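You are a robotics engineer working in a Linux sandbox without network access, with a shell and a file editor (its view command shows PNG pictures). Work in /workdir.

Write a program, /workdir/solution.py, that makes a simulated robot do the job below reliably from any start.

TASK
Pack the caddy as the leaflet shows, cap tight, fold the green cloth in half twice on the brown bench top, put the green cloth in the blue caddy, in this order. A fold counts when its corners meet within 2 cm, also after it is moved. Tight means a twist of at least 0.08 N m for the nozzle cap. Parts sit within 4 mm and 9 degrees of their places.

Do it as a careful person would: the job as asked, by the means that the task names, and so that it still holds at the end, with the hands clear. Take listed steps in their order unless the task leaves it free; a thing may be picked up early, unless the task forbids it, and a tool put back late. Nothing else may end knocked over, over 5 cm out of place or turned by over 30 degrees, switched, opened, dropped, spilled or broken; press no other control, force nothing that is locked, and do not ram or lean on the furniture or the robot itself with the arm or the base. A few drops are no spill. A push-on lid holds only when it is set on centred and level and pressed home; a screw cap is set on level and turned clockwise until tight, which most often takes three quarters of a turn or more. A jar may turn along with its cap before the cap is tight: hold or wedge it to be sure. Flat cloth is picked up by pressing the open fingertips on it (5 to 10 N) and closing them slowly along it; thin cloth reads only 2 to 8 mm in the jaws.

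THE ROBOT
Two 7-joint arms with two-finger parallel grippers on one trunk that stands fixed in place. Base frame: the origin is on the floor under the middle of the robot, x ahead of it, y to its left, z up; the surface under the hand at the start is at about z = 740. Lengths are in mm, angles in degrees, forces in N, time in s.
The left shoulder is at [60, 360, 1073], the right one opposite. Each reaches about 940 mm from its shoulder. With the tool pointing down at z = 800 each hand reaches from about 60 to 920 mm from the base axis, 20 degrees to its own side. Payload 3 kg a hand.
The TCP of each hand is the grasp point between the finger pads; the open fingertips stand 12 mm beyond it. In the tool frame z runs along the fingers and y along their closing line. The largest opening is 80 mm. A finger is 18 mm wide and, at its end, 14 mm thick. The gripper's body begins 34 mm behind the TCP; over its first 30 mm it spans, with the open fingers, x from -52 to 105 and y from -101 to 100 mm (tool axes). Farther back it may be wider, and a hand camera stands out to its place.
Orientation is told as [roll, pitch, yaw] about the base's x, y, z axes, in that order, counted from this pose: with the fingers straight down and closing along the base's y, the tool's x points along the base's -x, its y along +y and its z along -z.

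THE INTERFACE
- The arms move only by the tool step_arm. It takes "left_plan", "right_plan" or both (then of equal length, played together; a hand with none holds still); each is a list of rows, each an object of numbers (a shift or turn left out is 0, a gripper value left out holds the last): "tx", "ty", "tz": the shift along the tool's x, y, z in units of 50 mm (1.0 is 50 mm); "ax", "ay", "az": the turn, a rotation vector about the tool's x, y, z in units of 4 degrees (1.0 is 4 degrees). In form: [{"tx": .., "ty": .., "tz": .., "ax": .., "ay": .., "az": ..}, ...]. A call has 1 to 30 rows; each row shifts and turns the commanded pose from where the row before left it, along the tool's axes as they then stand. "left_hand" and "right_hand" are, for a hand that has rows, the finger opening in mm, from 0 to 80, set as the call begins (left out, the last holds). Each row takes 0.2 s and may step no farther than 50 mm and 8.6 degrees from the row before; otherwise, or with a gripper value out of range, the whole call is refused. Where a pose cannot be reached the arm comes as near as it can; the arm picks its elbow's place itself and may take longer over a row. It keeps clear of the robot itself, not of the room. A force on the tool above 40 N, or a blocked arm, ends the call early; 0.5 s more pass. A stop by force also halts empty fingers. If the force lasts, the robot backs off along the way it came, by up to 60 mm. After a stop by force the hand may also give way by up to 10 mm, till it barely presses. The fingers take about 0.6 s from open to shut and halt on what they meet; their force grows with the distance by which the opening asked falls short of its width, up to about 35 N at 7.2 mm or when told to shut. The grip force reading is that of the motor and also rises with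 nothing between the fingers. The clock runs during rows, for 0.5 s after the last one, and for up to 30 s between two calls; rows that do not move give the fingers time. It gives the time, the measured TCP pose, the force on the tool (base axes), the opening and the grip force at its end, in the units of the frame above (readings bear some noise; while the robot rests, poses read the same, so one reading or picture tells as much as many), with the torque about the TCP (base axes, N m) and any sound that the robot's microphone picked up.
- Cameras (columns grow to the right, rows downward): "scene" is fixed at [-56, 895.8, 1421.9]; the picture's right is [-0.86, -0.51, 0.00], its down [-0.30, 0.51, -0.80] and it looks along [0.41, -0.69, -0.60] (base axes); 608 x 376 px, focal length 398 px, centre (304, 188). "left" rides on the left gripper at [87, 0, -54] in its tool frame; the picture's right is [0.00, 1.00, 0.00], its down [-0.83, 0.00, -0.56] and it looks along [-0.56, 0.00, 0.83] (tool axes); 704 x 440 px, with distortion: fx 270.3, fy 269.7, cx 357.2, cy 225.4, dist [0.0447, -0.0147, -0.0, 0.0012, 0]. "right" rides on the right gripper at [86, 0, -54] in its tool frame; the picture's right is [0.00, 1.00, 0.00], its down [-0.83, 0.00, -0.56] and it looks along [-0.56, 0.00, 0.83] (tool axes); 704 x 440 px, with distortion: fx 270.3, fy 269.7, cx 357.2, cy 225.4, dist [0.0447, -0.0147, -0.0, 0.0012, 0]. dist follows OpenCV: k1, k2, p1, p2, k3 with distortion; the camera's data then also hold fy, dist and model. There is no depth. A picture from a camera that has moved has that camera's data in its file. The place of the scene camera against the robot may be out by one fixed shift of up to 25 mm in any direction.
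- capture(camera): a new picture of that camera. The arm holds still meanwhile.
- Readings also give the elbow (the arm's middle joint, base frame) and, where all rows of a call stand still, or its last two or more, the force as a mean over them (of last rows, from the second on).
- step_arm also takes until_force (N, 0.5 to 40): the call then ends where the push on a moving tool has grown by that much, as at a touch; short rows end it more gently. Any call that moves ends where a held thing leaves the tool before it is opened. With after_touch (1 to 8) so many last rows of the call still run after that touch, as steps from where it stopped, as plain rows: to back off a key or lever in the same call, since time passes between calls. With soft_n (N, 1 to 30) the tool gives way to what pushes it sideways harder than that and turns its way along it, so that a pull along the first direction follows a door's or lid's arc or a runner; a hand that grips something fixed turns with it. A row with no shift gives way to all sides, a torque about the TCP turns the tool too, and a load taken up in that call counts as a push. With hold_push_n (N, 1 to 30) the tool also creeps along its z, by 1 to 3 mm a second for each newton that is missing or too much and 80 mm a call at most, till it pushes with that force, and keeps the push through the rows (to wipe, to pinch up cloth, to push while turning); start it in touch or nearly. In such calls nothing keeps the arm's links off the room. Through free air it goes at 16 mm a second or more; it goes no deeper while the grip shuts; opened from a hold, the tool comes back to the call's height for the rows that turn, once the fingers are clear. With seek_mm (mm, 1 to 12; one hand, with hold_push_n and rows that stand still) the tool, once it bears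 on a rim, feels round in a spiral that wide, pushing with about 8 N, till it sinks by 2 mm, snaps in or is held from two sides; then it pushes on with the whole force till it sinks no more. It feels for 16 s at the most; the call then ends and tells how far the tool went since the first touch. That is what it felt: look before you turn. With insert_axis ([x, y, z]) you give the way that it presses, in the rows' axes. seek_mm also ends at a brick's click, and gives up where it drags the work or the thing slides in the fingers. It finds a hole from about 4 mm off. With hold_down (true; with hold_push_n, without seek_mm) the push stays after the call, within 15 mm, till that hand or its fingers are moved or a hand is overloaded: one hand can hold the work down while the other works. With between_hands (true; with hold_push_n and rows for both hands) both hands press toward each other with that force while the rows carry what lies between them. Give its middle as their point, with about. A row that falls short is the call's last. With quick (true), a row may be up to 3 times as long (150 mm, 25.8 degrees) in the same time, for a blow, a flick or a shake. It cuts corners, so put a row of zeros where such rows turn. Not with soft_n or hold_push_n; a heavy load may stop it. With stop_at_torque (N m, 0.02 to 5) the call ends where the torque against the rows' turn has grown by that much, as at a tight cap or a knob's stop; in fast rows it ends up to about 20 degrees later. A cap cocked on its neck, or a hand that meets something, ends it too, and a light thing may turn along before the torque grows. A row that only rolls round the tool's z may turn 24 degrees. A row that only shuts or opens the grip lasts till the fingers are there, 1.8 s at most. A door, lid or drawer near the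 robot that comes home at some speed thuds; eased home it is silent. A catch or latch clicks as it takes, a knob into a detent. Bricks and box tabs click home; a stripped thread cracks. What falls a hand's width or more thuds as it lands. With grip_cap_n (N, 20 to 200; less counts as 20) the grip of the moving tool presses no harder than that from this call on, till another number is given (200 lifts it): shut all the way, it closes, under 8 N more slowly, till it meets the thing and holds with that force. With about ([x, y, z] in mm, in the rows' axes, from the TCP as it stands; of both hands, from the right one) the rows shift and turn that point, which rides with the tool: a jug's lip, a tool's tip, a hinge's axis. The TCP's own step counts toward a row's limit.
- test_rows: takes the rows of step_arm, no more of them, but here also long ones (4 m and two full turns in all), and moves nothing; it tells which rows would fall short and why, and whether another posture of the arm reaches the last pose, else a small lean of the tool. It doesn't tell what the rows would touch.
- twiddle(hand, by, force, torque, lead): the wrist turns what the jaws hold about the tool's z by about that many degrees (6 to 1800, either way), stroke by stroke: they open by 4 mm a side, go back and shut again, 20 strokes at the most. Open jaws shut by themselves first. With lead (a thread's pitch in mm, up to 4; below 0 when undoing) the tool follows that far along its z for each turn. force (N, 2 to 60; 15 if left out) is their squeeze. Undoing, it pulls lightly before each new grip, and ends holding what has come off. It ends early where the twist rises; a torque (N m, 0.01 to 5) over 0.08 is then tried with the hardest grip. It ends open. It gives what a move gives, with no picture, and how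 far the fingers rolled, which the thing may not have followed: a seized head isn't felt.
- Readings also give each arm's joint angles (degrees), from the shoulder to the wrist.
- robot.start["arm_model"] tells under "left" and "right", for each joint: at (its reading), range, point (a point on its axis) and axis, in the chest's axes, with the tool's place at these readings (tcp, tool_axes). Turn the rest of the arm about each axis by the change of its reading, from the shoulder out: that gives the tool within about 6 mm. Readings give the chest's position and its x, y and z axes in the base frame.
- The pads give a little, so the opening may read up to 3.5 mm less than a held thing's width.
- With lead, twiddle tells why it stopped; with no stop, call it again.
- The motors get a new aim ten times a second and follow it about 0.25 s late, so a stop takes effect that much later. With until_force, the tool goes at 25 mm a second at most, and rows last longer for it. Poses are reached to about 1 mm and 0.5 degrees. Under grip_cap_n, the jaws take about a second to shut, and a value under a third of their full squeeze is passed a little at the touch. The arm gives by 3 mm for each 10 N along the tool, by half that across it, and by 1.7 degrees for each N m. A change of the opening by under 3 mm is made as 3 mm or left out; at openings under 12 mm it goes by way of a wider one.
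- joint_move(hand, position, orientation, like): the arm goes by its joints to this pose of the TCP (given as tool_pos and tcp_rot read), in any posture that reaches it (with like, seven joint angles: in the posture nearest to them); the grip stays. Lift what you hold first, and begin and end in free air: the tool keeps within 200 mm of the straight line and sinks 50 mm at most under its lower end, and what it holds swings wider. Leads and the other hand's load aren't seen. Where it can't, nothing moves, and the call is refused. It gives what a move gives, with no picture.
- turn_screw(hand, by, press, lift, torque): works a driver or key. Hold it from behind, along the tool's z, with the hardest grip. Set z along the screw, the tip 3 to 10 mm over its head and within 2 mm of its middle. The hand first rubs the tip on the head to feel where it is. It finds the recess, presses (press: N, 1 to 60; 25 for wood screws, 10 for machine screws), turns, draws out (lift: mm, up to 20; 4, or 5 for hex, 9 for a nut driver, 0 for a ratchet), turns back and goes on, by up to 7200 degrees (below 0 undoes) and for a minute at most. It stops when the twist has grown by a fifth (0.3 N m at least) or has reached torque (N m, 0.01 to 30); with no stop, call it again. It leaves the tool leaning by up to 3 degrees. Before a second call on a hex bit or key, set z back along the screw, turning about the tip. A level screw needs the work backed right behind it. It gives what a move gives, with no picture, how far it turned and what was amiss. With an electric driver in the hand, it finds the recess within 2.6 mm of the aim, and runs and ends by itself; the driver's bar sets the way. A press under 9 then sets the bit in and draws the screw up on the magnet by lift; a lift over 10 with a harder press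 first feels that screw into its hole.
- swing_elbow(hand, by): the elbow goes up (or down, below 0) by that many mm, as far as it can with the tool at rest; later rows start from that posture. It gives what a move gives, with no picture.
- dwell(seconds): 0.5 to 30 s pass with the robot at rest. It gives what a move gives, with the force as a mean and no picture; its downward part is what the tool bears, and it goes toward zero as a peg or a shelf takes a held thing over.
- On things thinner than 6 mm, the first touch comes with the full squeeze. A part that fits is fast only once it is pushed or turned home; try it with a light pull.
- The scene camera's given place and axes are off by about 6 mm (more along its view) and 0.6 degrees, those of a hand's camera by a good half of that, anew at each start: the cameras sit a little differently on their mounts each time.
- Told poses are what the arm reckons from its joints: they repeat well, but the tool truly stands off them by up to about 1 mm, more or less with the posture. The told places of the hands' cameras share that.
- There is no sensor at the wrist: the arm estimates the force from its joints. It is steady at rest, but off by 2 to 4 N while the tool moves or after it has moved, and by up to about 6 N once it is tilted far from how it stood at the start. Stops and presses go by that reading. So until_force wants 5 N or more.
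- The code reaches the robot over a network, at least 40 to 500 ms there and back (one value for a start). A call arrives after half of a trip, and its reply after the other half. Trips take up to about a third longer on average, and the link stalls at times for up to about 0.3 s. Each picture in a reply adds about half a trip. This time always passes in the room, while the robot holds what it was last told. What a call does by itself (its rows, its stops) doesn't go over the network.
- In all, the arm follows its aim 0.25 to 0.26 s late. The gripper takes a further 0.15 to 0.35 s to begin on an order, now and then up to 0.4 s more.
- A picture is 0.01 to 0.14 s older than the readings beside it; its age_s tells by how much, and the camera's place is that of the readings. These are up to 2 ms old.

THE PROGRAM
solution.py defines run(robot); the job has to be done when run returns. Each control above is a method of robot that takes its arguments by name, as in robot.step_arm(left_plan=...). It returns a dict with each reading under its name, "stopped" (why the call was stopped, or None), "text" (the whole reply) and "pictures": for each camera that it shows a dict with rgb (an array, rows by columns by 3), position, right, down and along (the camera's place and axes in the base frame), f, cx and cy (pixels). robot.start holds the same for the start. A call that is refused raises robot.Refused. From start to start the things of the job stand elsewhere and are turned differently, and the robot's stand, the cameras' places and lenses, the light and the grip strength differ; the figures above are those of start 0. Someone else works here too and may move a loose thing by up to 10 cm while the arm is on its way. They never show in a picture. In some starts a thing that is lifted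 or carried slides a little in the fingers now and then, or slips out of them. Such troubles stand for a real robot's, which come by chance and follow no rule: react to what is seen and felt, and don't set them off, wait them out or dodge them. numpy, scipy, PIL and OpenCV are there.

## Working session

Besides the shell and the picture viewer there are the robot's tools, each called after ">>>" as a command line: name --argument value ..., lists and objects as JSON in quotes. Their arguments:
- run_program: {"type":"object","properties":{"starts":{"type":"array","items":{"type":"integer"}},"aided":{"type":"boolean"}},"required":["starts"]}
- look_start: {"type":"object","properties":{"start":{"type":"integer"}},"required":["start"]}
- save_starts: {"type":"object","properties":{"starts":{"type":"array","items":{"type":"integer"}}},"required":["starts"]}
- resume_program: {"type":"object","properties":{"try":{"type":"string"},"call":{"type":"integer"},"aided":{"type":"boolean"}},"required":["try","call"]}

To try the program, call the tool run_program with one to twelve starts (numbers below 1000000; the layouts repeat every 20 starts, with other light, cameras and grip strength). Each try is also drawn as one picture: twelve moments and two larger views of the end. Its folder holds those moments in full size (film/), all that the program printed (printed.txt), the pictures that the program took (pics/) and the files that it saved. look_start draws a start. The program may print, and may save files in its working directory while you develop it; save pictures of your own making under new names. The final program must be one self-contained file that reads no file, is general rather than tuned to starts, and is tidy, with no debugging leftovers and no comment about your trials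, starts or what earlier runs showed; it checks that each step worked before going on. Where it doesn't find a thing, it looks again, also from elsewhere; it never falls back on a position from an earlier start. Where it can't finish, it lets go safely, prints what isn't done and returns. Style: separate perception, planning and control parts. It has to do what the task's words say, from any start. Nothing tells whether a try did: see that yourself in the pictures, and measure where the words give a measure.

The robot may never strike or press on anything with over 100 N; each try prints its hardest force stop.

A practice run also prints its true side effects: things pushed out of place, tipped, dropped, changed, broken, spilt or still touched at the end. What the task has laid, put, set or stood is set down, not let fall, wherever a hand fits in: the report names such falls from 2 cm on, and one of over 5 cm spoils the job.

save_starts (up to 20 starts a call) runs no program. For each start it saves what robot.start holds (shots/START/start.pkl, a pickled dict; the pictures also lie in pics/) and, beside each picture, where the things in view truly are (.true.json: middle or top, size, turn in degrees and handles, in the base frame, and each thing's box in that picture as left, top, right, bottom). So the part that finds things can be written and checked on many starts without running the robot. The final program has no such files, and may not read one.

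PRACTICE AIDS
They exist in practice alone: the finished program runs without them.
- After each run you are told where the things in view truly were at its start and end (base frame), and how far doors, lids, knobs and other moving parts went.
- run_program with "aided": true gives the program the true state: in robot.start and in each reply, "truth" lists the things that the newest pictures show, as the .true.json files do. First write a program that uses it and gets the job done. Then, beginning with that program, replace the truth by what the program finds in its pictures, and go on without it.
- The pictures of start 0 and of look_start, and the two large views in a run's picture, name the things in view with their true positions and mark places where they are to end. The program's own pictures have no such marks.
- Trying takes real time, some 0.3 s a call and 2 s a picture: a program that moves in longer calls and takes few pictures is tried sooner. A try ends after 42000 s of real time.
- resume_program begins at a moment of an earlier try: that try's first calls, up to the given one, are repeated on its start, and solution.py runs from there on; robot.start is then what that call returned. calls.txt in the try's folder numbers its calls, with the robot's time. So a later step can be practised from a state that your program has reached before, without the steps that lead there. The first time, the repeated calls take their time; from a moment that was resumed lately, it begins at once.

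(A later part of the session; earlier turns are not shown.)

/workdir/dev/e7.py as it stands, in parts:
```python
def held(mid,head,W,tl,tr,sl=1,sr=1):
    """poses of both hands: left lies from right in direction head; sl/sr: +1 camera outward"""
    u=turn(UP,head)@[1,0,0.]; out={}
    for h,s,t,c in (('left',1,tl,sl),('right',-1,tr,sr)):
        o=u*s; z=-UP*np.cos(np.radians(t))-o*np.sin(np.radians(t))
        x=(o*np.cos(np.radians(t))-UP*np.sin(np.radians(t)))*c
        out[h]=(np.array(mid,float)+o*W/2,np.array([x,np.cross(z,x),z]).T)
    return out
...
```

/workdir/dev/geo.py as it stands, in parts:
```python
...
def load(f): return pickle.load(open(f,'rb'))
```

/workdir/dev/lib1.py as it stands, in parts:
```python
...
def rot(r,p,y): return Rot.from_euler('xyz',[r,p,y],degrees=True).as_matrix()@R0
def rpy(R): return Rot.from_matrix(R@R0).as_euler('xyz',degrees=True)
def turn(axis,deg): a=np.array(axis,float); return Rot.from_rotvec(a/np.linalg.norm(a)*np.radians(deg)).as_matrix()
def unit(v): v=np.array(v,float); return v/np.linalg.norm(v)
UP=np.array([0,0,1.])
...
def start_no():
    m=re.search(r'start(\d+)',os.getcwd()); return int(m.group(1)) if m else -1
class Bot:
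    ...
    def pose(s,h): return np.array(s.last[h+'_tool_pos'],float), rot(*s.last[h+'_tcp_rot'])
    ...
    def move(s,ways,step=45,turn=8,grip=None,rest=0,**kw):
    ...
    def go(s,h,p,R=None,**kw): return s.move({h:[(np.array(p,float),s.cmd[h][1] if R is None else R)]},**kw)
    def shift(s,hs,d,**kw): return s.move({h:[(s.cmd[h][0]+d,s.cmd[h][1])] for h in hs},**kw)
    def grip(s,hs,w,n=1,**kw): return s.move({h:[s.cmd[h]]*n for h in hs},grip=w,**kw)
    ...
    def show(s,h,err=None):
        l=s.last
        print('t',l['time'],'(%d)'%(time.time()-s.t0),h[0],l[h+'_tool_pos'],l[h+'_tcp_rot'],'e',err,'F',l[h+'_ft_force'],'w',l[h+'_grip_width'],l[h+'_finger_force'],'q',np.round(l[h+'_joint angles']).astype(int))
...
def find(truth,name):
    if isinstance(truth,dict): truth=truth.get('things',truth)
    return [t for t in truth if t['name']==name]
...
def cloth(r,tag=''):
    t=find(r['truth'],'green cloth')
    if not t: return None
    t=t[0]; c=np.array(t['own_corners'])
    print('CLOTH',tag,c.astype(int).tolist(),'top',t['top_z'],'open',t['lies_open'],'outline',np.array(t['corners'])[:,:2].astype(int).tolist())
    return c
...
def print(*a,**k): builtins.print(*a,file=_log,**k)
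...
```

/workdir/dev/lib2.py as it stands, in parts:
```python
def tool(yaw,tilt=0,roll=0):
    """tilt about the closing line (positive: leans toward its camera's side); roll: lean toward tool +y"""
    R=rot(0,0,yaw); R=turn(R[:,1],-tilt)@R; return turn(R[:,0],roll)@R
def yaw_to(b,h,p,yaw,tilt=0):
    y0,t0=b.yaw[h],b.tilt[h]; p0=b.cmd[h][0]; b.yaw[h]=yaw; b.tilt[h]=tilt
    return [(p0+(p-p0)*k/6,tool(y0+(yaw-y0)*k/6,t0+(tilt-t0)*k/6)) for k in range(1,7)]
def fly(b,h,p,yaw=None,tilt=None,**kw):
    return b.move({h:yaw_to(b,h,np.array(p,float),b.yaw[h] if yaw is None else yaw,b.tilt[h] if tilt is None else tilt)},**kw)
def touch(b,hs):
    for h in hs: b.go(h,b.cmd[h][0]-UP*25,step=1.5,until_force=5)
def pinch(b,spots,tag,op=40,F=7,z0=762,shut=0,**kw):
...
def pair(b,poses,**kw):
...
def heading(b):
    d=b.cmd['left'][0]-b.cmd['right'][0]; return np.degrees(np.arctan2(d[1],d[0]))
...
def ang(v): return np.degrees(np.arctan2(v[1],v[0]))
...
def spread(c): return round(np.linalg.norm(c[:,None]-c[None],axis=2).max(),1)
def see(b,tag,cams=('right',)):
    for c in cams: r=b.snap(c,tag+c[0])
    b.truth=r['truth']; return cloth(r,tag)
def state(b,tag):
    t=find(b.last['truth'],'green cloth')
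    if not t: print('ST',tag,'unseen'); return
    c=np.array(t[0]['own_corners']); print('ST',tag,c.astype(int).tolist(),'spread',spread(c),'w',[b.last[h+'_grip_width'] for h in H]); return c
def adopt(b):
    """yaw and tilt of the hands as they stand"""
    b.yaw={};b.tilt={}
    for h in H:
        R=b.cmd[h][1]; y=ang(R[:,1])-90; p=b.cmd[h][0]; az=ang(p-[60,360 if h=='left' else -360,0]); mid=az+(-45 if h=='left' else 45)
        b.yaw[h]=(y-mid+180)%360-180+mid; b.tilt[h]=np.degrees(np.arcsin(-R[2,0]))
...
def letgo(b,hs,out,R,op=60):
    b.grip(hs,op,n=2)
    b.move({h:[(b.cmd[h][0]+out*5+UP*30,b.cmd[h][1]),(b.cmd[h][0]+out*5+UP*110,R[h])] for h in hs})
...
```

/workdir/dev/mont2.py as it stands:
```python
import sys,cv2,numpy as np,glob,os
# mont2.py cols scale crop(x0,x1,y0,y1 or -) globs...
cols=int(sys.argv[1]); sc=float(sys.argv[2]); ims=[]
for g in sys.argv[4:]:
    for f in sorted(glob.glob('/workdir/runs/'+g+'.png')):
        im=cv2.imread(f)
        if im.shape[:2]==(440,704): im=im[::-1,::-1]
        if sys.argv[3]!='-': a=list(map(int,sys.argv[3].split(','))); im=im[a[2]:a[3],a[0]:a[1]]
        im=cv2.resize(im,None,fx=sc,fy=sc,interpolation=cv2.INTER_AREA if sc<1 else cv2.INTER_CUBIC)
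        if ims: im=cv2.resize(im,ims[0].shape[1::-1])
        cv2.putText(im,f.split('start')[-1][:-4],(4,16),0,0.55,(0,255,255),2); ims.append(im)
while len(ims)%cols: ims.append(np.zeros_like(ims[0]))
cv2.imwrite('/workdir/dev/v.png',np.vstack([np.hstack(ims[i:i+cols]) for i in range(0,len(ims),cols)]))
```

View /workdir/dev/v.png

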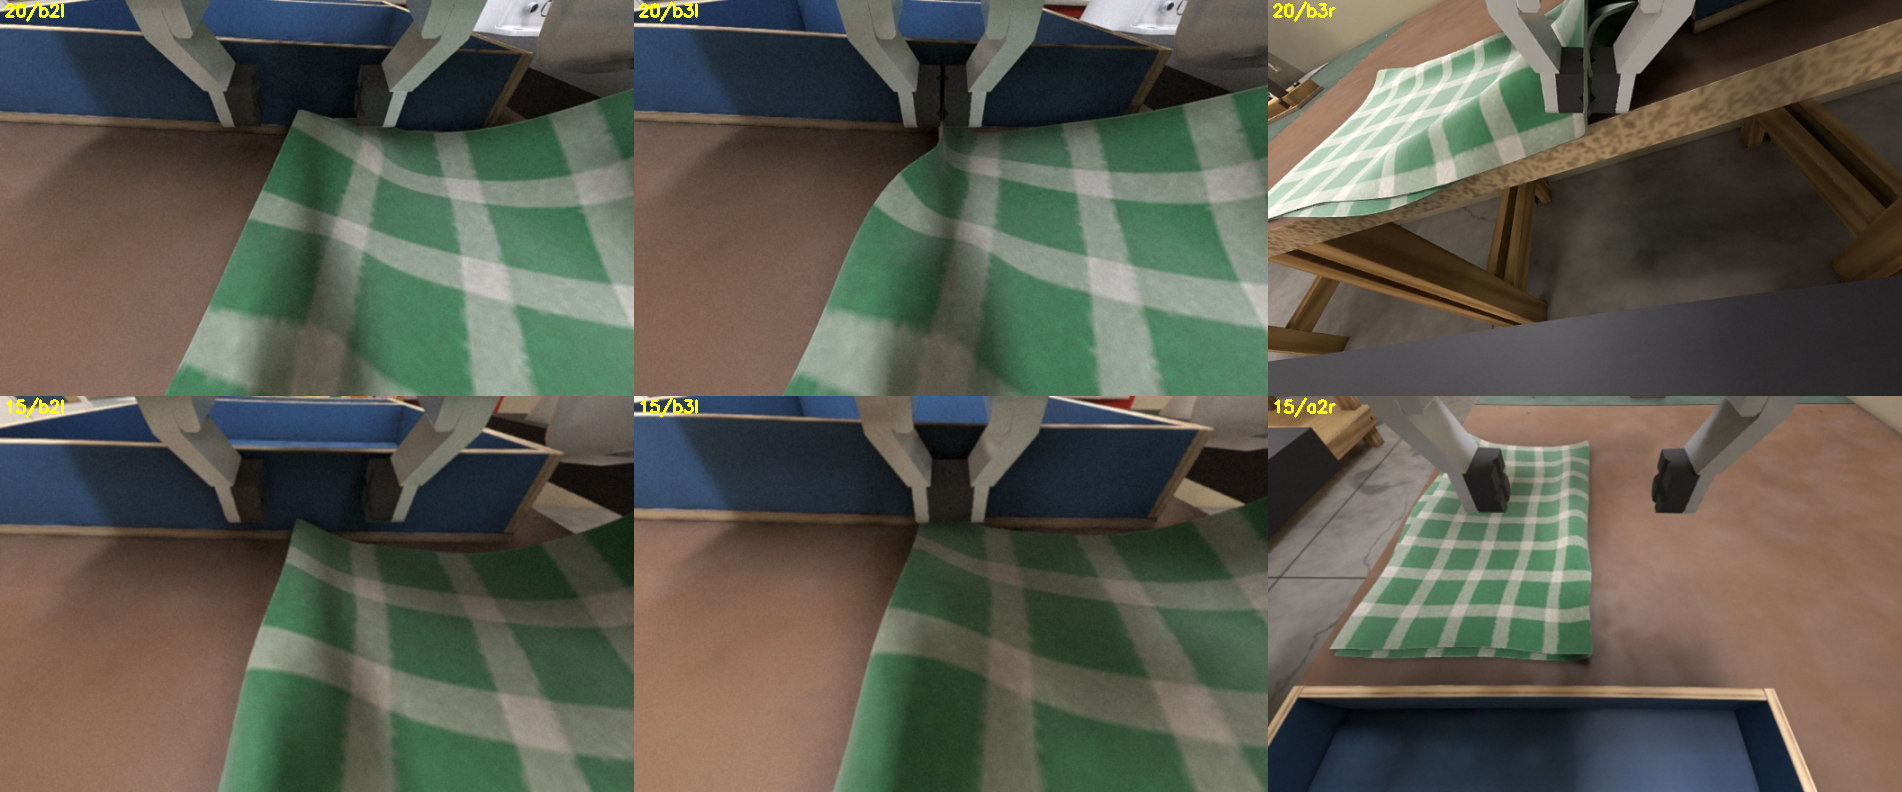

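```bash
cd /workdir
cat >> dev/lib2.py <<'E'
def outline(b):
    t=find(b.last['truth'],'green cloth')[0]; return np.array(t['corners'])
def lean(yaw,x=0,y=0):
    """tool at this yaw whose wrist leans toward +x and +y by these angles"""
    return turn([0,1,0],x)@turn([-1,0,0],y)@rot(0,0,yaw)
def P(*a): return np.array(a,float)
E
cat > dev/e18.py <<'E'
def run(robot):
    b=Bot(robot); adopt(b); cx,cy=420,-60; edge=cx-175
    c=see(b,'s0'); K=c.mean(0); print('spread',spread(c),(c-K).round().tolist())
    fly(b,'left',[500,520,1000],0)
    s=K+[-42,68,0]
    b.move({'right':yaw_to(b,'right',P(s[0],s[1],850),0)},grip=60); b.go('right',P(s[0],s[1],775))
    touch(b,['right']); b.grip(['right'],60,n=2,hold_push_n=6)
    T=-100; Kt=P(edge-27,cy+215,0); e=Kt+turn(UP,T)@(s-K)*[1,1,0]; z=b.cmd['right'][0][2]
    b.yaw['right']=0
    print('start',s,'end',e)
    b.move({'right':[(P(*(s+(e-s)*k/10)[:2],z),tool(T*k/10*.7)) for k in range(1,11)]},step=14,hold_push_n=6)
    b.shift(['right'],UP*80); c=see(b,'s1',['right','left']); K=c.mean(0); print('spread',spread(c),(c-K).round().tolist())
E
cat dev/lib1.py dev/lib2.py dev/e18.py > solution.py; sed -n 30,40p runs/013_start40/calls.txt | cut -c1-150
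```

```text
30 57.5 s capture
31 57.6 s capture
32 59.5 s step_arm
33 60.6 s step_arm
34 60.7 s capture
35 60.8 s capture
36 62.6 s step_arm
37 63.7 s step_arm
38 67.1 s step_arm
39 70.4 s step_arm
40 76.8 s step_arm
```

```bash
cd /workdir; cat > dev/e18.py <<'E'
def run(robot):
    b=Bot(robot); adopt(b); cx,cy=420,-60; edge=cx-175
    c=see(b,'s0'); K=c.mean(0); print('spread',spread(c),(c-K).round().tolist())
    fly(b,'left',[500,560,1000],0)
    s=K+[-57,50,0]
    b.move({'right':yaw_to(b,'right',P(s[0],s[1],850),90)},grip=60); b.go('right',P(s[0],s[1],775))
    touch(b,['right']); b.grip(['right'],60,n=2,hold_push_n=6)
    T=-100; Kt=P(edge-24,cy+225,0); e=Kt+turn(UP,T)@(s-K)*[1,1,0]; z=b.cmd['right'][0][2]
    print('start',s,'end',e)
    b.move({'right':[(P(*(s+(e-s)*k/10)[:2],z),tool(90+T*k/10)) for k in range(1,11)]},step=16,hold_push_n=6)
    b.shift(['right'],UP*80); c=see(b,'s1',['right','left']); K=c.mean(0); print('spread',spread(c),(c-K).round().tolist())
    R=lean(-5,0,-45); x=edge-17; z=741; y=c[:,1].max()
    b.move({'right':[(P(x,y-50,830),R),(P(x,y-50,z),R)]},grip=64)
    see(b,'c0')
    b.go('right',P(x,y+14,z),step=20); b.grip(['right'],0,n=4)
    print('CLAMP',b.last['right_grip_width']); c=see(b,'c1'); print('spread',spread(c))
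    p=b.cmd['right'][0]
    b.move({'right':[(p+[0,0,30],lean(-5,0,-30)),(p+[60,40,130],lean(-20)),(p+[110,40,310],lean(20))]},step=25,rest=2)
    see(b,'c2',['scene','right'])
    u=unit([-200,160,0]); e=P(cx-78,cy+98,0); yaw=ang(u)-90; L=236
    b.move({'right':[(e-u*(L+20)+UP*(790+L+10),lean(yaw))]},step=25,rest=2)
    see(b,'c3',['scene','right'])
    b.move({'right':[(e-u*(L+15)+UP*(746+L+5),lean(yaw)),(e-u*(L-40)+UP*(746+L-25),lean(yaw)),(e-u*40+UP*800,lean(yaw)),(e+UP*772,lean(yaw))]},step=20,rest=1)
    see(b,'c4',['scene','right']); b.grip(['right'],30,n=2); b.shift(['right'],UP*130)
    c=see(b,'c5',['scene','right']); print('FINAL',spread(c),(c-[cx,cy+35,0]).tolist())
E
cat dev/lib1.py dev/lib2.py dev/e18.py > solution.py
```

```text
(no output)
```

>>> resume_program --try "013_start40" --call 35 --aided true

```text
start 40: the program ran to its end; ended at 87 s after 16 calls; force stops 0; side effects: wk cloth is still touched; picture: runs/022_start40/film.png
truly, at the start (base frame, mm): square bottle middle [741.0, -323.0, 795.0], turned -169.0 degrees; round brush middle [453.0, -270.0, 808.0], turned -90.0 degrees; flat pencil middle [407.0, -270.0, 806.0], turned -90.0 degrees; clamp pad middle [301.0, -324.0, 770.0], turned -11.0 degrees; clamp pad middle [604.0, -280.0, 770.0], turned -74.0 degrees; nozzle cap middle [601.0, -163.0, 755.0], turned -84.0 degrees; green cloth middle [484.0, 323.0, 741.0], its own corners [[299.0, 512.0, 741.0], [262.0, 192.0, 741.0], [662.0, 142.0, 741.0], [698.0, 462.0, 741.0]], 100% lying open; brown bench top top [595.0, 135.0, 740.0], turned -90.0 degrees; blue caddy top [420.0, -25.0, 746.0], turned -90.0 degrees; blue caddy middle [420.0, -60.0, 761.0], turned -90.0 degrees; leaflet middle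 [793.0, -24.0, 873.0], turned -90.0 degrees; tip block middle [563.0, -390.0, 760.0], turned -90.0 degrees; green rib middle [371.0, -372.0, 761.0], turned -90.0 degrees; black rib middle [366.0, -409.0, 761.0], turned -90.0 degrees; red rib middle [377.0, -446.0, 761.0], turned -90.0 degrees; root block middle [578.0, -465.0, 757.0], turned -90.0 degrees
truly, at the end (base frame, mm): square bottle middle [741.0, -323.0, 795.0], turned -169.0 degrees; round brush middle [453.0, -270.0, 808.0], turned -90.0 degrees; flat pencil middle [407.0, -270.0, 806.0], turned -90.0 degrees; clamp pad middle [301.0, -324.0, 770.0], turned -11.0 degrees; clamp pad middle [604.0, -280.0, 770.0], turned -74.0 degrees; nozzle cap middle [601.0, -163.0, 755.0], turned -84.0 degrees; green cloth middle [324.0, 224.0, 797.0], its own corners [[264.0, 218.0, 873.0], [285.0, 206.0, 874.0], [278.0, 223.0, 864.0], [265.0, 228.0, 868.0]], 14% lying open; brown bench top top [595.0, 135.0, 740.0], turned -90.0 degrees; blue caddy top [420.0, -25.0, 746.0], turned -90.0 degrees; clamp screw middle [587.0, 648.0, 831.0], turned -90.0 degrees; upright c-clamp middle [570.0, 648.0, 793.0], turned -90.0 degrees; clamp screw middle [587.0, 723.0, 831.0], turned -90.0 degrees; upright c-clamp middle [570.0, 723.0, 793.0], turned -90.0 degrees; star knob middle [455.0, 680.0, 750.0], turned -90.0 degrees; iron weight middle [355.0, 675.0, 770.0], turned -90.0 degrees; star knob middle [455.0, 755.0, 750.0], turned -90.0 degrees
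```

```bash
cd /workdir; for d in runs/022*; do echo == $d; cat $d/log.txt | grep -v "as much as" | sed 's/top .*outline/ol/' | cut -c1-200; done; python3 dev/mont2.py 4 0.65 - '022*/[sc][0-9]*'
```

```text
== runs/022_start40
CLOTH s0 [[640, 124, 741], [640, 135, 741], [626, 124, 741], [625, 121, 745]] ol [[481, 298], [469, 120], [640, 124], [633, 321]]
spread 20.9 [[7.0, -2.0, -1.0], [7.0, 9.0, -1.0], [-7.0, -2.0, -1.0], [-8.0, -5.0, 3.0]]
t 63.9 (6) l [501.3, 560.8, 1000.0] [-0.2, 10.3, -0.3] e [1.3 0.8 0. ] F [-0.1, 0.3, -0.4] w 60.1 0.0 q [-64  -1  40 129  -4  62 -22]
t 65.6 (8) r [576.1, 175.8, 850.0] [0.2, -0.1, 90.4] e [ 0.4 -0.2  0. ] F [0.0, 0.1, 0.8] w 60.1 0.0 q [ 29  53  24  74 -23  57 -33]
t 66.7 (10) r [575.8, 176.2, 774.6] [0.1, -0.2, 90.4] e [ 0.   0.2 -0.4] F [0.9, -0.7, 0.9] w 60.1 0.2 q [ 30  61  22  72 -25  52 -33]
t 70.3 (29) r [576.1, 177.1, 757.0] [-0.2, -0.2, 90.3] e [0.4 1.1 7. ] F [0.6, -0.7, 2.5] w 60.1 0.1 q [ 31  63  22  71 -25  50 -32]
t 71.2 (36) r [575.9, 176.7, 756.5] [-0.3, -0.3, 90.4] e [-0.2 -0.4 -0.5] F [0.7, 0.5, 3.9] w 60.1 0.2 q [ 31  63  22  71 -25  50 -32]
start [575.8 176.  742. ] end [280.1 212.5   0. ]
t 75.8 (76) r [281.6, 213.0, 756.4] [-0.4, 0.3, -10.2] e [ 1.5  0.5 -0.1] F [1.8, -0.6, 3.1] w 60.1 0.1 q [ 65  41   4 110  -5  30  82]
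t 76.9 (83) r [280.0, 212.4, 833.7] [-0.3, 0.3, -10.2] e [-1.6 -0.6 -2.7] F [0.4, -0.1, 0.1] w 60.1 0.1 q [ 64  31   5 113  -4  37  82]
CLOTH s1 [[220, 160, 735], [230, 157, 737], [221, 173, 735], [218, 174, 744]] ol [[220, 160], [414, 131], [418, 285], [244, 329]]
spread 22.0 [[-2.0, -6.0, -3.0], [8.0, -9.0, -1.0], [-1.0, 7.0, -3.0], [-4.0, 8.0, 6.0]]
t 80.6 (92) r [226.5, 123.9, 738.4] [45.0, 3.6, -3.5] e [-1.5 -0.1 -2.6] F [2.1, 0.5, -1.3] w 64.2 0.1 q [ 97  36 -24 133 148  38 -58]
CLOTH c0 [[220, 160, 735], [230, 157, 737], [221, 173, 735], [218, 174, 744]] ol [[220, 160], [414, 131], [418, 285], [244, 329]]
t 82.1 (101) r [226.2, 187.6, 739.1] [44.9, 3.6, -3.5] e [-1.8 -0.4 -1.9] F [3.5, -1.7, -2.4] w 64.2 0.0 q [ 97  41 -23 122 146  32 -51]
t 84.4 (125) r [225.8, 187.8, 739.5] [44.9, 3.6, -3.5] e [-2.2 -0.2 -1.5] F [2.2, -1.4, -1.2] w 3.4 40.9 q [ 97  41 -23 122 146  32 -51]
CLAMP 3.4
CLOTH c1 [[212, 174, 746], [234, 167, 740], [224, 184, 742], [209, 181, 747]] ol [[212, 174], [399, 133], [398, 273], [216, 304]]
spread 29.5
t 86.6 (158) r [280.2, 223.9, 859.2] [3.4, 0.7, -18.6] e [ -57.8   -4.1 -191.8] F [0.2, 0.0, -0.1] w 3.4 41.5 q [106  36 -39 112  35  41  65]
   TXT ['right hand out of reach, approached as far as the arm can: row 7 (row 7: the arm would meet the other arm; short by 12.0 mm and 3.0 degrees)']
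```

View /workdir/dev/v.png

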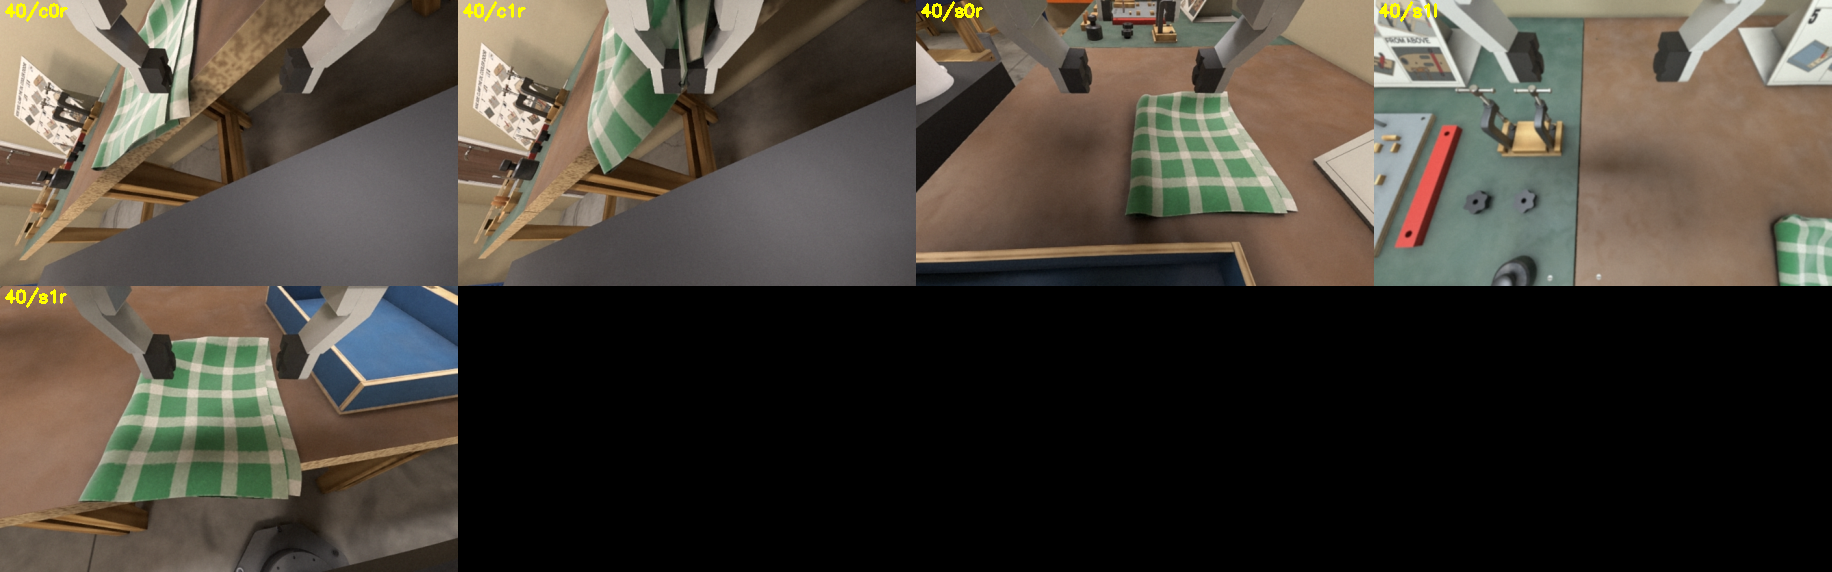

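```bash
cd /workdir
python3 - <<'E'
import pickle,numpy as np
s=pickle.load(open('shots/0/start.pkl','rb'))
print(s.keys())
m=s['arm_model']; print(m.keys())
for k,v in m['right'].items(): print(k,v)
print({k:v for k,v in m.items() if k not in('left','right')})
for n in (0,3,7,14):
    s=pickle.load(open(f'shots/{n}/start.pkl','rb')); print(s['chest position'],s['chest axes'],s['left_joint angles'],s['right_joint angles'])
E
```

```text
dict_keys(['stopped', 'text', 'time', 'left_tool_pos', 'left_tcp_rot', 'left_ft_force', 'left_wrist_torque', 'left_grip_width', 'left_finger_force', 'left_joint angles', 'left_elbow', 'right_tool_pos', 'right_tcp_rot', 'right_ft_force', 'right_wrist_torque', 'right_grip_width', 'right_finger_force', 'right_joint angles', 'right_elbow', 'chest position', 'chest axes', 'pictures', 'arm_model'])
dict_keys(['left', 'right'])
at [5.36, -2.13, 4.61, 127.48, 0.11, 54.8, 9.73]
range [[-164.0, 164.0], [-99.0, 99.0], [-164.0, 164.0], [6.0, 174.0], [-164.0, 164.0], [-33.0, 179.0], [-209.0, 119.0]]
point [[60.0, -360.0, 0.0], [60.0, -360.0, 0.0], [48.3, -361.1, 315.8], [129.5, -346.8, 318.8], [485.1, -284.8, 163.9], [485.1, -284.8, 163.9], [571.5, -269.9, 56.6]]
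axis [[0.0, 0.0, 1.0], [-0.0935, 0.9956, 0.0], [-0.037, -0.0035, 0.9993], [-0.1731, 0.9849, -0.003], [0.8035, 0.1394, -0.5787], [-0.172, 0.9851, -0.0015], [-0.0024, -0.0019, -1.0]]
slides [False, False, False, False, False, False, False]
tcp [571.2, -270.1, -43.4]
tool_axes [[-1.0, -0.0031, 0.0024], [-0.0031, 1.0, -0.0019], [-0.0024, -0.0019, -1.0]]
{}
[0.2, 0.1, 1073.0] [[1.0, 0.0004, 0.0], [-0.0004, 1.0, 0.0], [0.0, 0.0, 1.0]] [17.8, -2.3, 5.3, 130.1, 0.2, 52.1, 23.0] [5.4, -2.1, 4.6, 127.5, 0.1, 54.8, 9.7]
[-0.1, -0.2, 1073.1] [[1.0, 0.0, 0.0], [0.0, 1.0, 0.0], [0.0, 0.0, 1.0]] [17.8, 5.6, 3.7, 119.7, -0.4, 54.8, 21.8] [5.8, -19.8, 5.7, 143.7, 2.4, 56.1, 9.9]
[-0.0, 0.1, 1073.0] [[1.0, 0.0004, 0.0], [-0.0004, 1.0, 0.0], [0.0, 0.0, 1.0]] [26.2, -0.5, 8.9, 130.5, 0.1, 50.0, 35.1] [0.6, -22.6, 4.6, 154.5, 2.3, 48.1, 3.3]
[0.0, 0.1, 1073.1] [[1.0, 0.0, 0.0], [0.0, 1.0, 0.0], [0.0, 0.0, 1.0]] [19.8, 8.7, 4.9, 107.5, -0.7, 63.9, 25.0] [5.7, 2.3, 2.3, 129.6, -0.1, 48.1, 8.1]
```

```bash
cd /workdir; cat > dev/kin.py <<'E'
def rodrigues(a,t):
    K=np.array([[0,-a[2],a[1]],[a[2],0,-a[0]],[-a[1],a[0],0]])
    return np.eye(3)+np.sin(t)*K+(1-np.cos(t))*K@K
class Arm:
    def __init__(s,start,h):
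        m=start['arm_model'][h]; C=np.array(start['chest axes']).T; o=np.array(start['chest position'])
        s.at=np.array(m['at']); s.lo,s.hi=np.array(m['range']).T
        s.point=np.array(m['point'])@C.T+o; s.axis=np.array([unit(a) for a in m['axis']])@C.T
        s.tcp=C@m['tcp']+o; s.R=C@np.array(m['tool_axes']).T
    def chain(s,q):
        R=np.eye(3); t=np.zeros(3); pts=[]; axs=[]
        for p,a,d in zip(s.point,s.axis,np.radians(q-s.at)):
            pts.append(R@p+t); axs.append(R@a); Q=rodrigues(a,d); t=R@(p-Q@p)+t; R=R@Q
        return R@s.tcp+t,R@s.R,np.array(pts),np.array(axs)
    def ik(s,p,R,q,free=(0,1,2,3,4,5,6),n=60):
        q=np.array(q,float); free=list(free)
        for _ in range(n):
            c,Q,pts,axs=s.chain(q); e=np.r_[(p-c)/300,Rot.from_matrix(R@Q.T).as_rotvec()]
            if np.abs(e).max()<1e-3: return q
            J=np.vstack([np.cross(axs,c-pts).T/300,axs.T])[:,free]
            d=np.degrees(J.T@np.linalg.solve(J@J.T+1e-3*np.eye(6),e)); q[free]+=d*min(1,25/np.abs(d).max()); q=np.clip(q,s.lo,s.hi)
E
cat > dev/k1.py <<'E'
import os; os.chdir('/tmp')
for f in ('lib1','lib2','kin'): exec(open(f'/workdir/dev/{f}.py').read())
del print
st=pickle.load(open('/workdir/shots/0/start.pkl','rb')); A={h:Arm(st,h) for h in H}
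def fam(h,p,R):
    a=A[h]; az=ang(p-a.point[0]); out=[]
    for d in (-60,-45,-30,-15,0,15,30):
        for q5 in (-90,0,90,150,-150):
          for q7 in (-120,0):
            q=a.ik(p,R,[az+d,30,-d,120,q5,40,q7],free=range(1,7))
            if q is not None and q[1]>-60 and abs(q[2])<110 and not any(np.abs(q-o).max()<3 for o in out): out.append(q); print('  d',d,q.round().astype(int),'elbow',a.chain(q)[2][3].round(),'margin',np.minimum(q-a.lo,a.hi-q).min().round())
if __name__=='__main__':
  for cx,cy in ((420,-60),(470,-210),(620,-160)):
    for nm,p,R in (('face45',P(cx-192,cy+240,750),lean(-5,0,-45)),('hang',P(cx-100,cy+240,1070),lean(-5,0,-45))):
        print(cx,cy,nm); fam('right',p,R)
E
python3 dev/k1.py
```

```text
420 -60 face45
  d -30 [ 43  41  27 118 161  17 -98] elbow [ 229. -153. 1261.] margin 3.0
  d -15 [ 58  37  13 120 153  20 -81] elbow [ 181. -133. 1275.] margin 11.0
  d 0 [ 73  36   0 122 149  25 -69] elbow [ 136. -119. 1280.] margin 15.0
  d 15 [ 88  37 -14 123 146  29 -58] elbow [  90. -107. 1278.] margin 18.0
  d 30 [103  40 -28 125 144  34 -48] elbow [  41.  -98. 1268.] margin 20.0
420 -60 hang
  d -60 [  4  -3  61 131  69  21  11] elbow [  79. -286. 1391.] margin 43.0
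  d -45 [  19   19   37  103 -147  -29 -148] elbow [ 198. -259. 1351.] margin 4.0
  d -45 [ 19  -2  46 131  68  20  12] elbow [  84. -289. 1391.] margin 43.0
  d -30 [  34   16   18  105 -133  -32 -160] elbow [ 180. -248. 1355.] margin 1.0
  d -30 [ 34  -2  31 131  67  19  12] elbow [  87. -290. 1391.] margin 43.0
  d -15 [ 49  -2  16 131  66  19  12] elbow [  89. -291. 1391.] margin 43.0
  d 0 [ 64  -1   2 131  66  18  13] elbow [  91. -292. 1391.] margin 43.0
  d 15 [ 79  -2 -13 131  65  18  13] elbow [  92. -293. 1391.] margin 43.0
  d 30 [ 94  -2 -28 131  65  18  13] elbow [  95. -294. 1391.] margin 43.0
470 -210 face45
  d -60 [   1   43   46  137  153   18 -116] elbow [ 316. -296. 1266.] margin 11.0
  d -45 [ 16  34  35 139 145  24 -97] elbow [ 271. -251. 1297.] margin 19.0
  d -30 [ 31  29  23 141 141  29 -87] elbow [ 233. -220. 1312.] margin 23.0
  d -15 [ 46  27   9 142 140  34 -79] elbow [ 201. -196. 1318.] margin 24.0
  d 0 [ 61  26  -4 143 139  38 -73] elbow [ 169. -176. 1320.] margin 25.0
  d 15 [ 76  27 -17 144 138  42 -68] elbow [ 137. -158. 1318.] margin 26.0
  d 30 [ 91  30 -31 145 138  47 -62] elbow [  99. -139. 1310.] margin 26.0
470 -210 hang
  d -60 [ -8 -29  50 145  82  52  -6] elbow [ -35. -281. 1375.] margin 29.0
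  d -45 [  7 -22  38 145  77  44  -4] elbow [  -6. -316. 1390.] margin 29.0
  d -30 [ 22 -19  25 146  73  38  -3] elbow [  16. -340. 1396.] margin 28.0
  d -15 [ 37 -18  11 146  69  34  -1] elbow [  35. -359. 1399.] margin 28.0
  d 0 [ 52 -18  -3 147  64  30   1] elbow [  53. -377. 1399.] margin 27.0
  d 15 [ 67 -19 -17 148  59  27   5] elbow [  72. -394. 1398.] margin 26.0
  d 30 [ 82 -21 -32 149  51  22  10] elbow [  96. -416. 1393.] margin 25.0
620 -160 face45
  d -60 [-10  64  49 132  -2 -17  20] elbow [ 373. -351. 1166.] margin 16.0
  d -45 [  5  57  26 122 -63 -24  86] elbow [ 360. -296. 1186.] margin 9.0
  d -45 [  5  50  44 116 111   6 -75] elbow [ 335. -278. 1230.] margin 39.0
  d -30 [ 20  42  28 119 110  18 -65] elbow [ 296. -233. 1260.] margin 51.0
  d -15 [ 35  38  12 120 112  26 -60] elbow [ 261. -197. 1273.] margin 52.0
  d 0 [ 50  37  -3 121 114  33 -55] elbow [ 228. -167. 1276.] margin 50.0
  d 15 [ 65  38 -19 122 117  41 -51] elbow [ 193. -137. 1272.] margin 47.0
  d 30 [ 80  43 -34 124 121  49 -46] elbow [ 151. -106. 1257.] margin 43.0
620 -160 hang
  d -60 [-16  11  58 121  49  33   6] elbow [ 179. -322. 1375.] margin 53.0
  d -45 [ -1   8  42 120  54  36   3] elbow [ 167. -307. 1377.] margin 54.0
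  d -30 [ 14   7  26 120  57  37   2] elbow [ 160. -298. 1378.] margin 54.0
  d -15 [ 29   6  10 119  59  39   1] elbow [ 155. -291. 1378.] margin 55.0
  d 0 [ 44   6  -5 119  61  40   0] elbow [ 150. -285. 1378.] margin 55.0
  d 15 [ 59   7 -21 119  63  41  -1] elbow [ 144. -278. 1378.] margin 55.0
  d 30 [ 74   8 -37 119  65  43  -2] elbow [ 138. -269. 1377.] margin 55.0
```

```bash
cd /workdir; cat >> dev/lib2.py <<'E'
def posture(b,h,p,R,d=0):
    """joint move to the pose, with the arm's plane turned by d from the wrist's bearing"""
    a=b.arm[h]; p=np.array(p,float); az=ang(p-210*R[:,2]-a.point[0]); q0=np.array(b.last[h+'_joint angles']); best=None
    for q5 in (0,80,-80):
        for q7 in (-140,-50,50):
            q=a.ik(p,R,[az+d,20,-d,125,q5,45,q7],free=range(1,7))
            if q is None: continue
            c=abs(q[2]+d)+abs(q[4])*.3-np.minimum(q-a.lo,a.hi-q).min()
            if best is None or c<best[0]: best=c,q
    q=best[1]; r=b.r.joint_move(hand=h,position=p.tolist(),orientation=rpy(R).tolist(),like=q.tolist())
    b.last=r; b.cmd[h]=b.pose(h); print('like',q.round().astype(int)); b.show(h,b.cmd[h][0]-p)
def drag(b,s,yaw,e,T=0,op=60,h='right'):
    b.move({h:[(P(s[0],s[1],830),tool(yaw)),(P(s[0],s[1],768),tool(yaw))]},grip=op)
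    touch(b,[h]); z=b.cmd[h][0][2]
    b.move({h:[b.cmd[h]]*2+[(P(*(s+(e-s)*k/4)[:2],z),tool(yaw+T*k/4)) for k in range(1,5)]},step=14,hold_push_n=6)
    b.shift([h],UP*80)
def clamp(b,K,edge,tag,z=749,deep=15,roll=45):
    R=lean(-5,0,-roll); x=edge-16
    b.move({'right':[(P(x,K-50,830),R),(P(x,K-50,z-5),R)]},grip=72)
    see(b,tag+'0')
    b.move({'right':[(P(x,K+deep,z-5),R),(P(x,K+deep,z),R)]},step=20); b.grip(['right'],0,n=4)
    print('CLAMP',b.last['right_grip_width']); return see(b,tag+'1')
E
cat > dev/e19.py <<'E'
def run(robot):
    b=Bot(robot); adopt(b); n=start_no()//20; b.arm={h:Arm(robot.start,h) for h in H}
    A,B,C,D=cloth(robot.start)
    cad=[t for t in find(robot.start['truth'],'blue caddy') if 'top' in t][0]['top']; cx,cy=cad[0],cad[1]-35; edge=cx-175
    o=(A+B+C+D)/4; u=turn(UP,-1.0)@unit(A+D-B-C); th=ang(u); hw=np.linalg.norm(A+D-B-C)/4; S=20
    pinch(b,{'right':(o-u*(hw-S),th),'left':(o+u*(hw-S),th)},'a0',50,8)
    xn=max(edge+15,345); yk=cy+185; W=np.linalg.norm(b.cmd['left'][0]-b.cmd['right'][0])
    p=b.cmd['right'][0]; a=heading(b); L=202
    pair(b,[([p[0],p[1],740+L+25],a),([xn+20,yk-45,740+L+45],0)],step=30,rest=2)
    state(b,'hang'); R={h:b.cmd[h][1] for h in H}
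    pts=[(-45,L+15,0),(-10,L-12,0),(45,L-22,0),(L*.5+25,L*.5+5,4),(L-32,47,8),(L-10,25,8)]
    b.move({h:[(P(xn+20+W*(h=='left'),yk+s,740+z),turn([-1,0,0],t)@R[h]) for s,z,t in pts] for h in H},step=20)
    letgo(b,H,P(0,1,0),R)
    A,B,C,D=see(b,'a2',['right']); print('FOLD1',B-C,A-D)
    RL=lean(-180,35,0); yK=cy+250
    posture(b,'left',P(edge+200,cy+480,950),RL)
    K=(B+C)/2; T=np.clip(-ang(A+D-B-C),-15,15); s=K+[45,55,0]; drag(b,s,0,P(edge-27,yK,0)+turn(UP,T)@(s-K),T)
    A,B,C,D=see(b,'a3',['right']); K=(B+C)/2; u=unit((A+D-B-C)*[1,1,0]); print('K',K-[edge,yK,0],ang(u))
    posture(b,'right',P(edge+20,K[1]-70,900),lean(-5,0,-45),-15)
    ol=outline(b); E=ol[np.argmax(ol[:,1]-ol[:,0])]; print('E',E-K)
    e=P(edge+18,E[1]-10,0)
    b.move({'left':[(e+[30,0,830],RL),(e+UP*790,RL)]},grip=44); see(b,'b0',['left'])
    b.go('left',e+UP*(759 if n%2 else 762),step=10); b.grip(['left'],0,n=4); print('GRAB',b.last['left_grip_width'])
    b.shift(['left'],P(0,-10,8)); A,B,C,D=see(b,'b1',['left'])
    if b.last['left_grip_width']<1: return
    clamp(b,max(B[1],C[1]),edge,'c')
    yr=b.cmd['right'][0][1]; yl=b.cmd['left'][0][1]; L=312; xs=max(edge+30,380)
    def two(pts,**kw):
        b.move({'right':[(P(x,yr+dy,z),lean(-5,0,-r)) for x,z,dx,dz,r,dy in pts],'left':[(P(x+dx,yl,z+dz),RL) for x,z,dx,dz,r,dy in pts]},**kw)
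    two([(edge-10,790,34,5,45,0),(edge+40,850,10,-25,45,0),(xs+20,980,0,-30,45,0),(xs-50,740+L+30,0,-30,45,0)],step=30,rest=3)
    see(b,'d0',['right'])
    two([(xs-50,740+L+8,0,-30,45,0),(xs-20,740+L-15,0,-30,45,0),(xs+30,740+L-25,0,-30,45,0),(xs+160,740+L-160,0,-30,45,0)],step=20,rest=1)
    c=see(b,'d1',['right','left']); K2=(c[0]+c[3])/2; print('K2',K2-[xs,yr,0]); dy=K2[1]+22-yr
    two([(K2[0]+130,740+L-185,0,-30,45,0),(K2[0]+55,805,25,-12,35,dy/2),(K2[0]+12,764,33,3,20,dy)],step=20,rest=1)
    see(b,'d2',['right','left'])
    b.grip(H,36,n=2)
    b.move({h:[(b.cmd[h][0]+[0,-8*(h=='right'),25],b.cmd[h][1]),(b.cmd[h][0]+[0,-20*(h=='right'),110],b.cmd[h][1])] for h in H})
    c=see(b,'d3',['right','left']); print('FOLD2',spread(c),(c-c.mean(0))[:,:2].round().tolist())
    posture(b,'left',P(480,520,1000),tool(0))
    K=P(c[:,0].max(),c[:,1].max(),0); s=K+[44,55,0]; T=-8
    posture(b,'right',P(s[0],s[1],880),tool(0),-15)
    drag(b,s,0,P(edge-24,cy+215,0)+turn(UP,T)@(s-K),T)
    c=see(b,'e0'); print('spread',spread(c))
    posture(b,'right',P(edge+20,c[:,1].max()-70,900),lean(-5,0,-45),-15)
    c=clamp(b,c[:,1].max(),edge,'f'); print('spread',spread(c))
    p=b.cmd['right'][0]; u=unit([200,160,0]); e=P(cx+76,cy+98,0); yaw=ang(u)-90; L=236
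    b.move({'right':[(p+[0,0,30],lean(-5,0,-45)),(p+[80,0,130],lean(-10,0,-35)),(p+[120,0,300],lean(-20,0,-20)),(e-u*(L+20)+UP*(790+L+10),lean(yaw))]},step=25,rest=2)
    see(b,'g0',['scene','right'])
    b.move({'right':[(e-u*(L+15)+UP*(746+L+5),lean(yaw)),(e-u*(L-40)+UP*(746+L-25),lean(yaw)),(e-u*40+UP*800,lean(yaw)),(e+UP*772,lean(yaw))]},step=20,rest=1)
    see(b,'g1',['scene','right']); b.grip(['right'],30,n=2); b.shift(['right'],UP*130)
    c=see(b,'g2',['scene','right']); print('FINAL',spread(c),(c-[cx,cy+35,0]).tolist())
E
cat dev/lib1.py dev/kin.py dev/lib2.py dev/e19.py > solution.py
```

```text
(no output)
```

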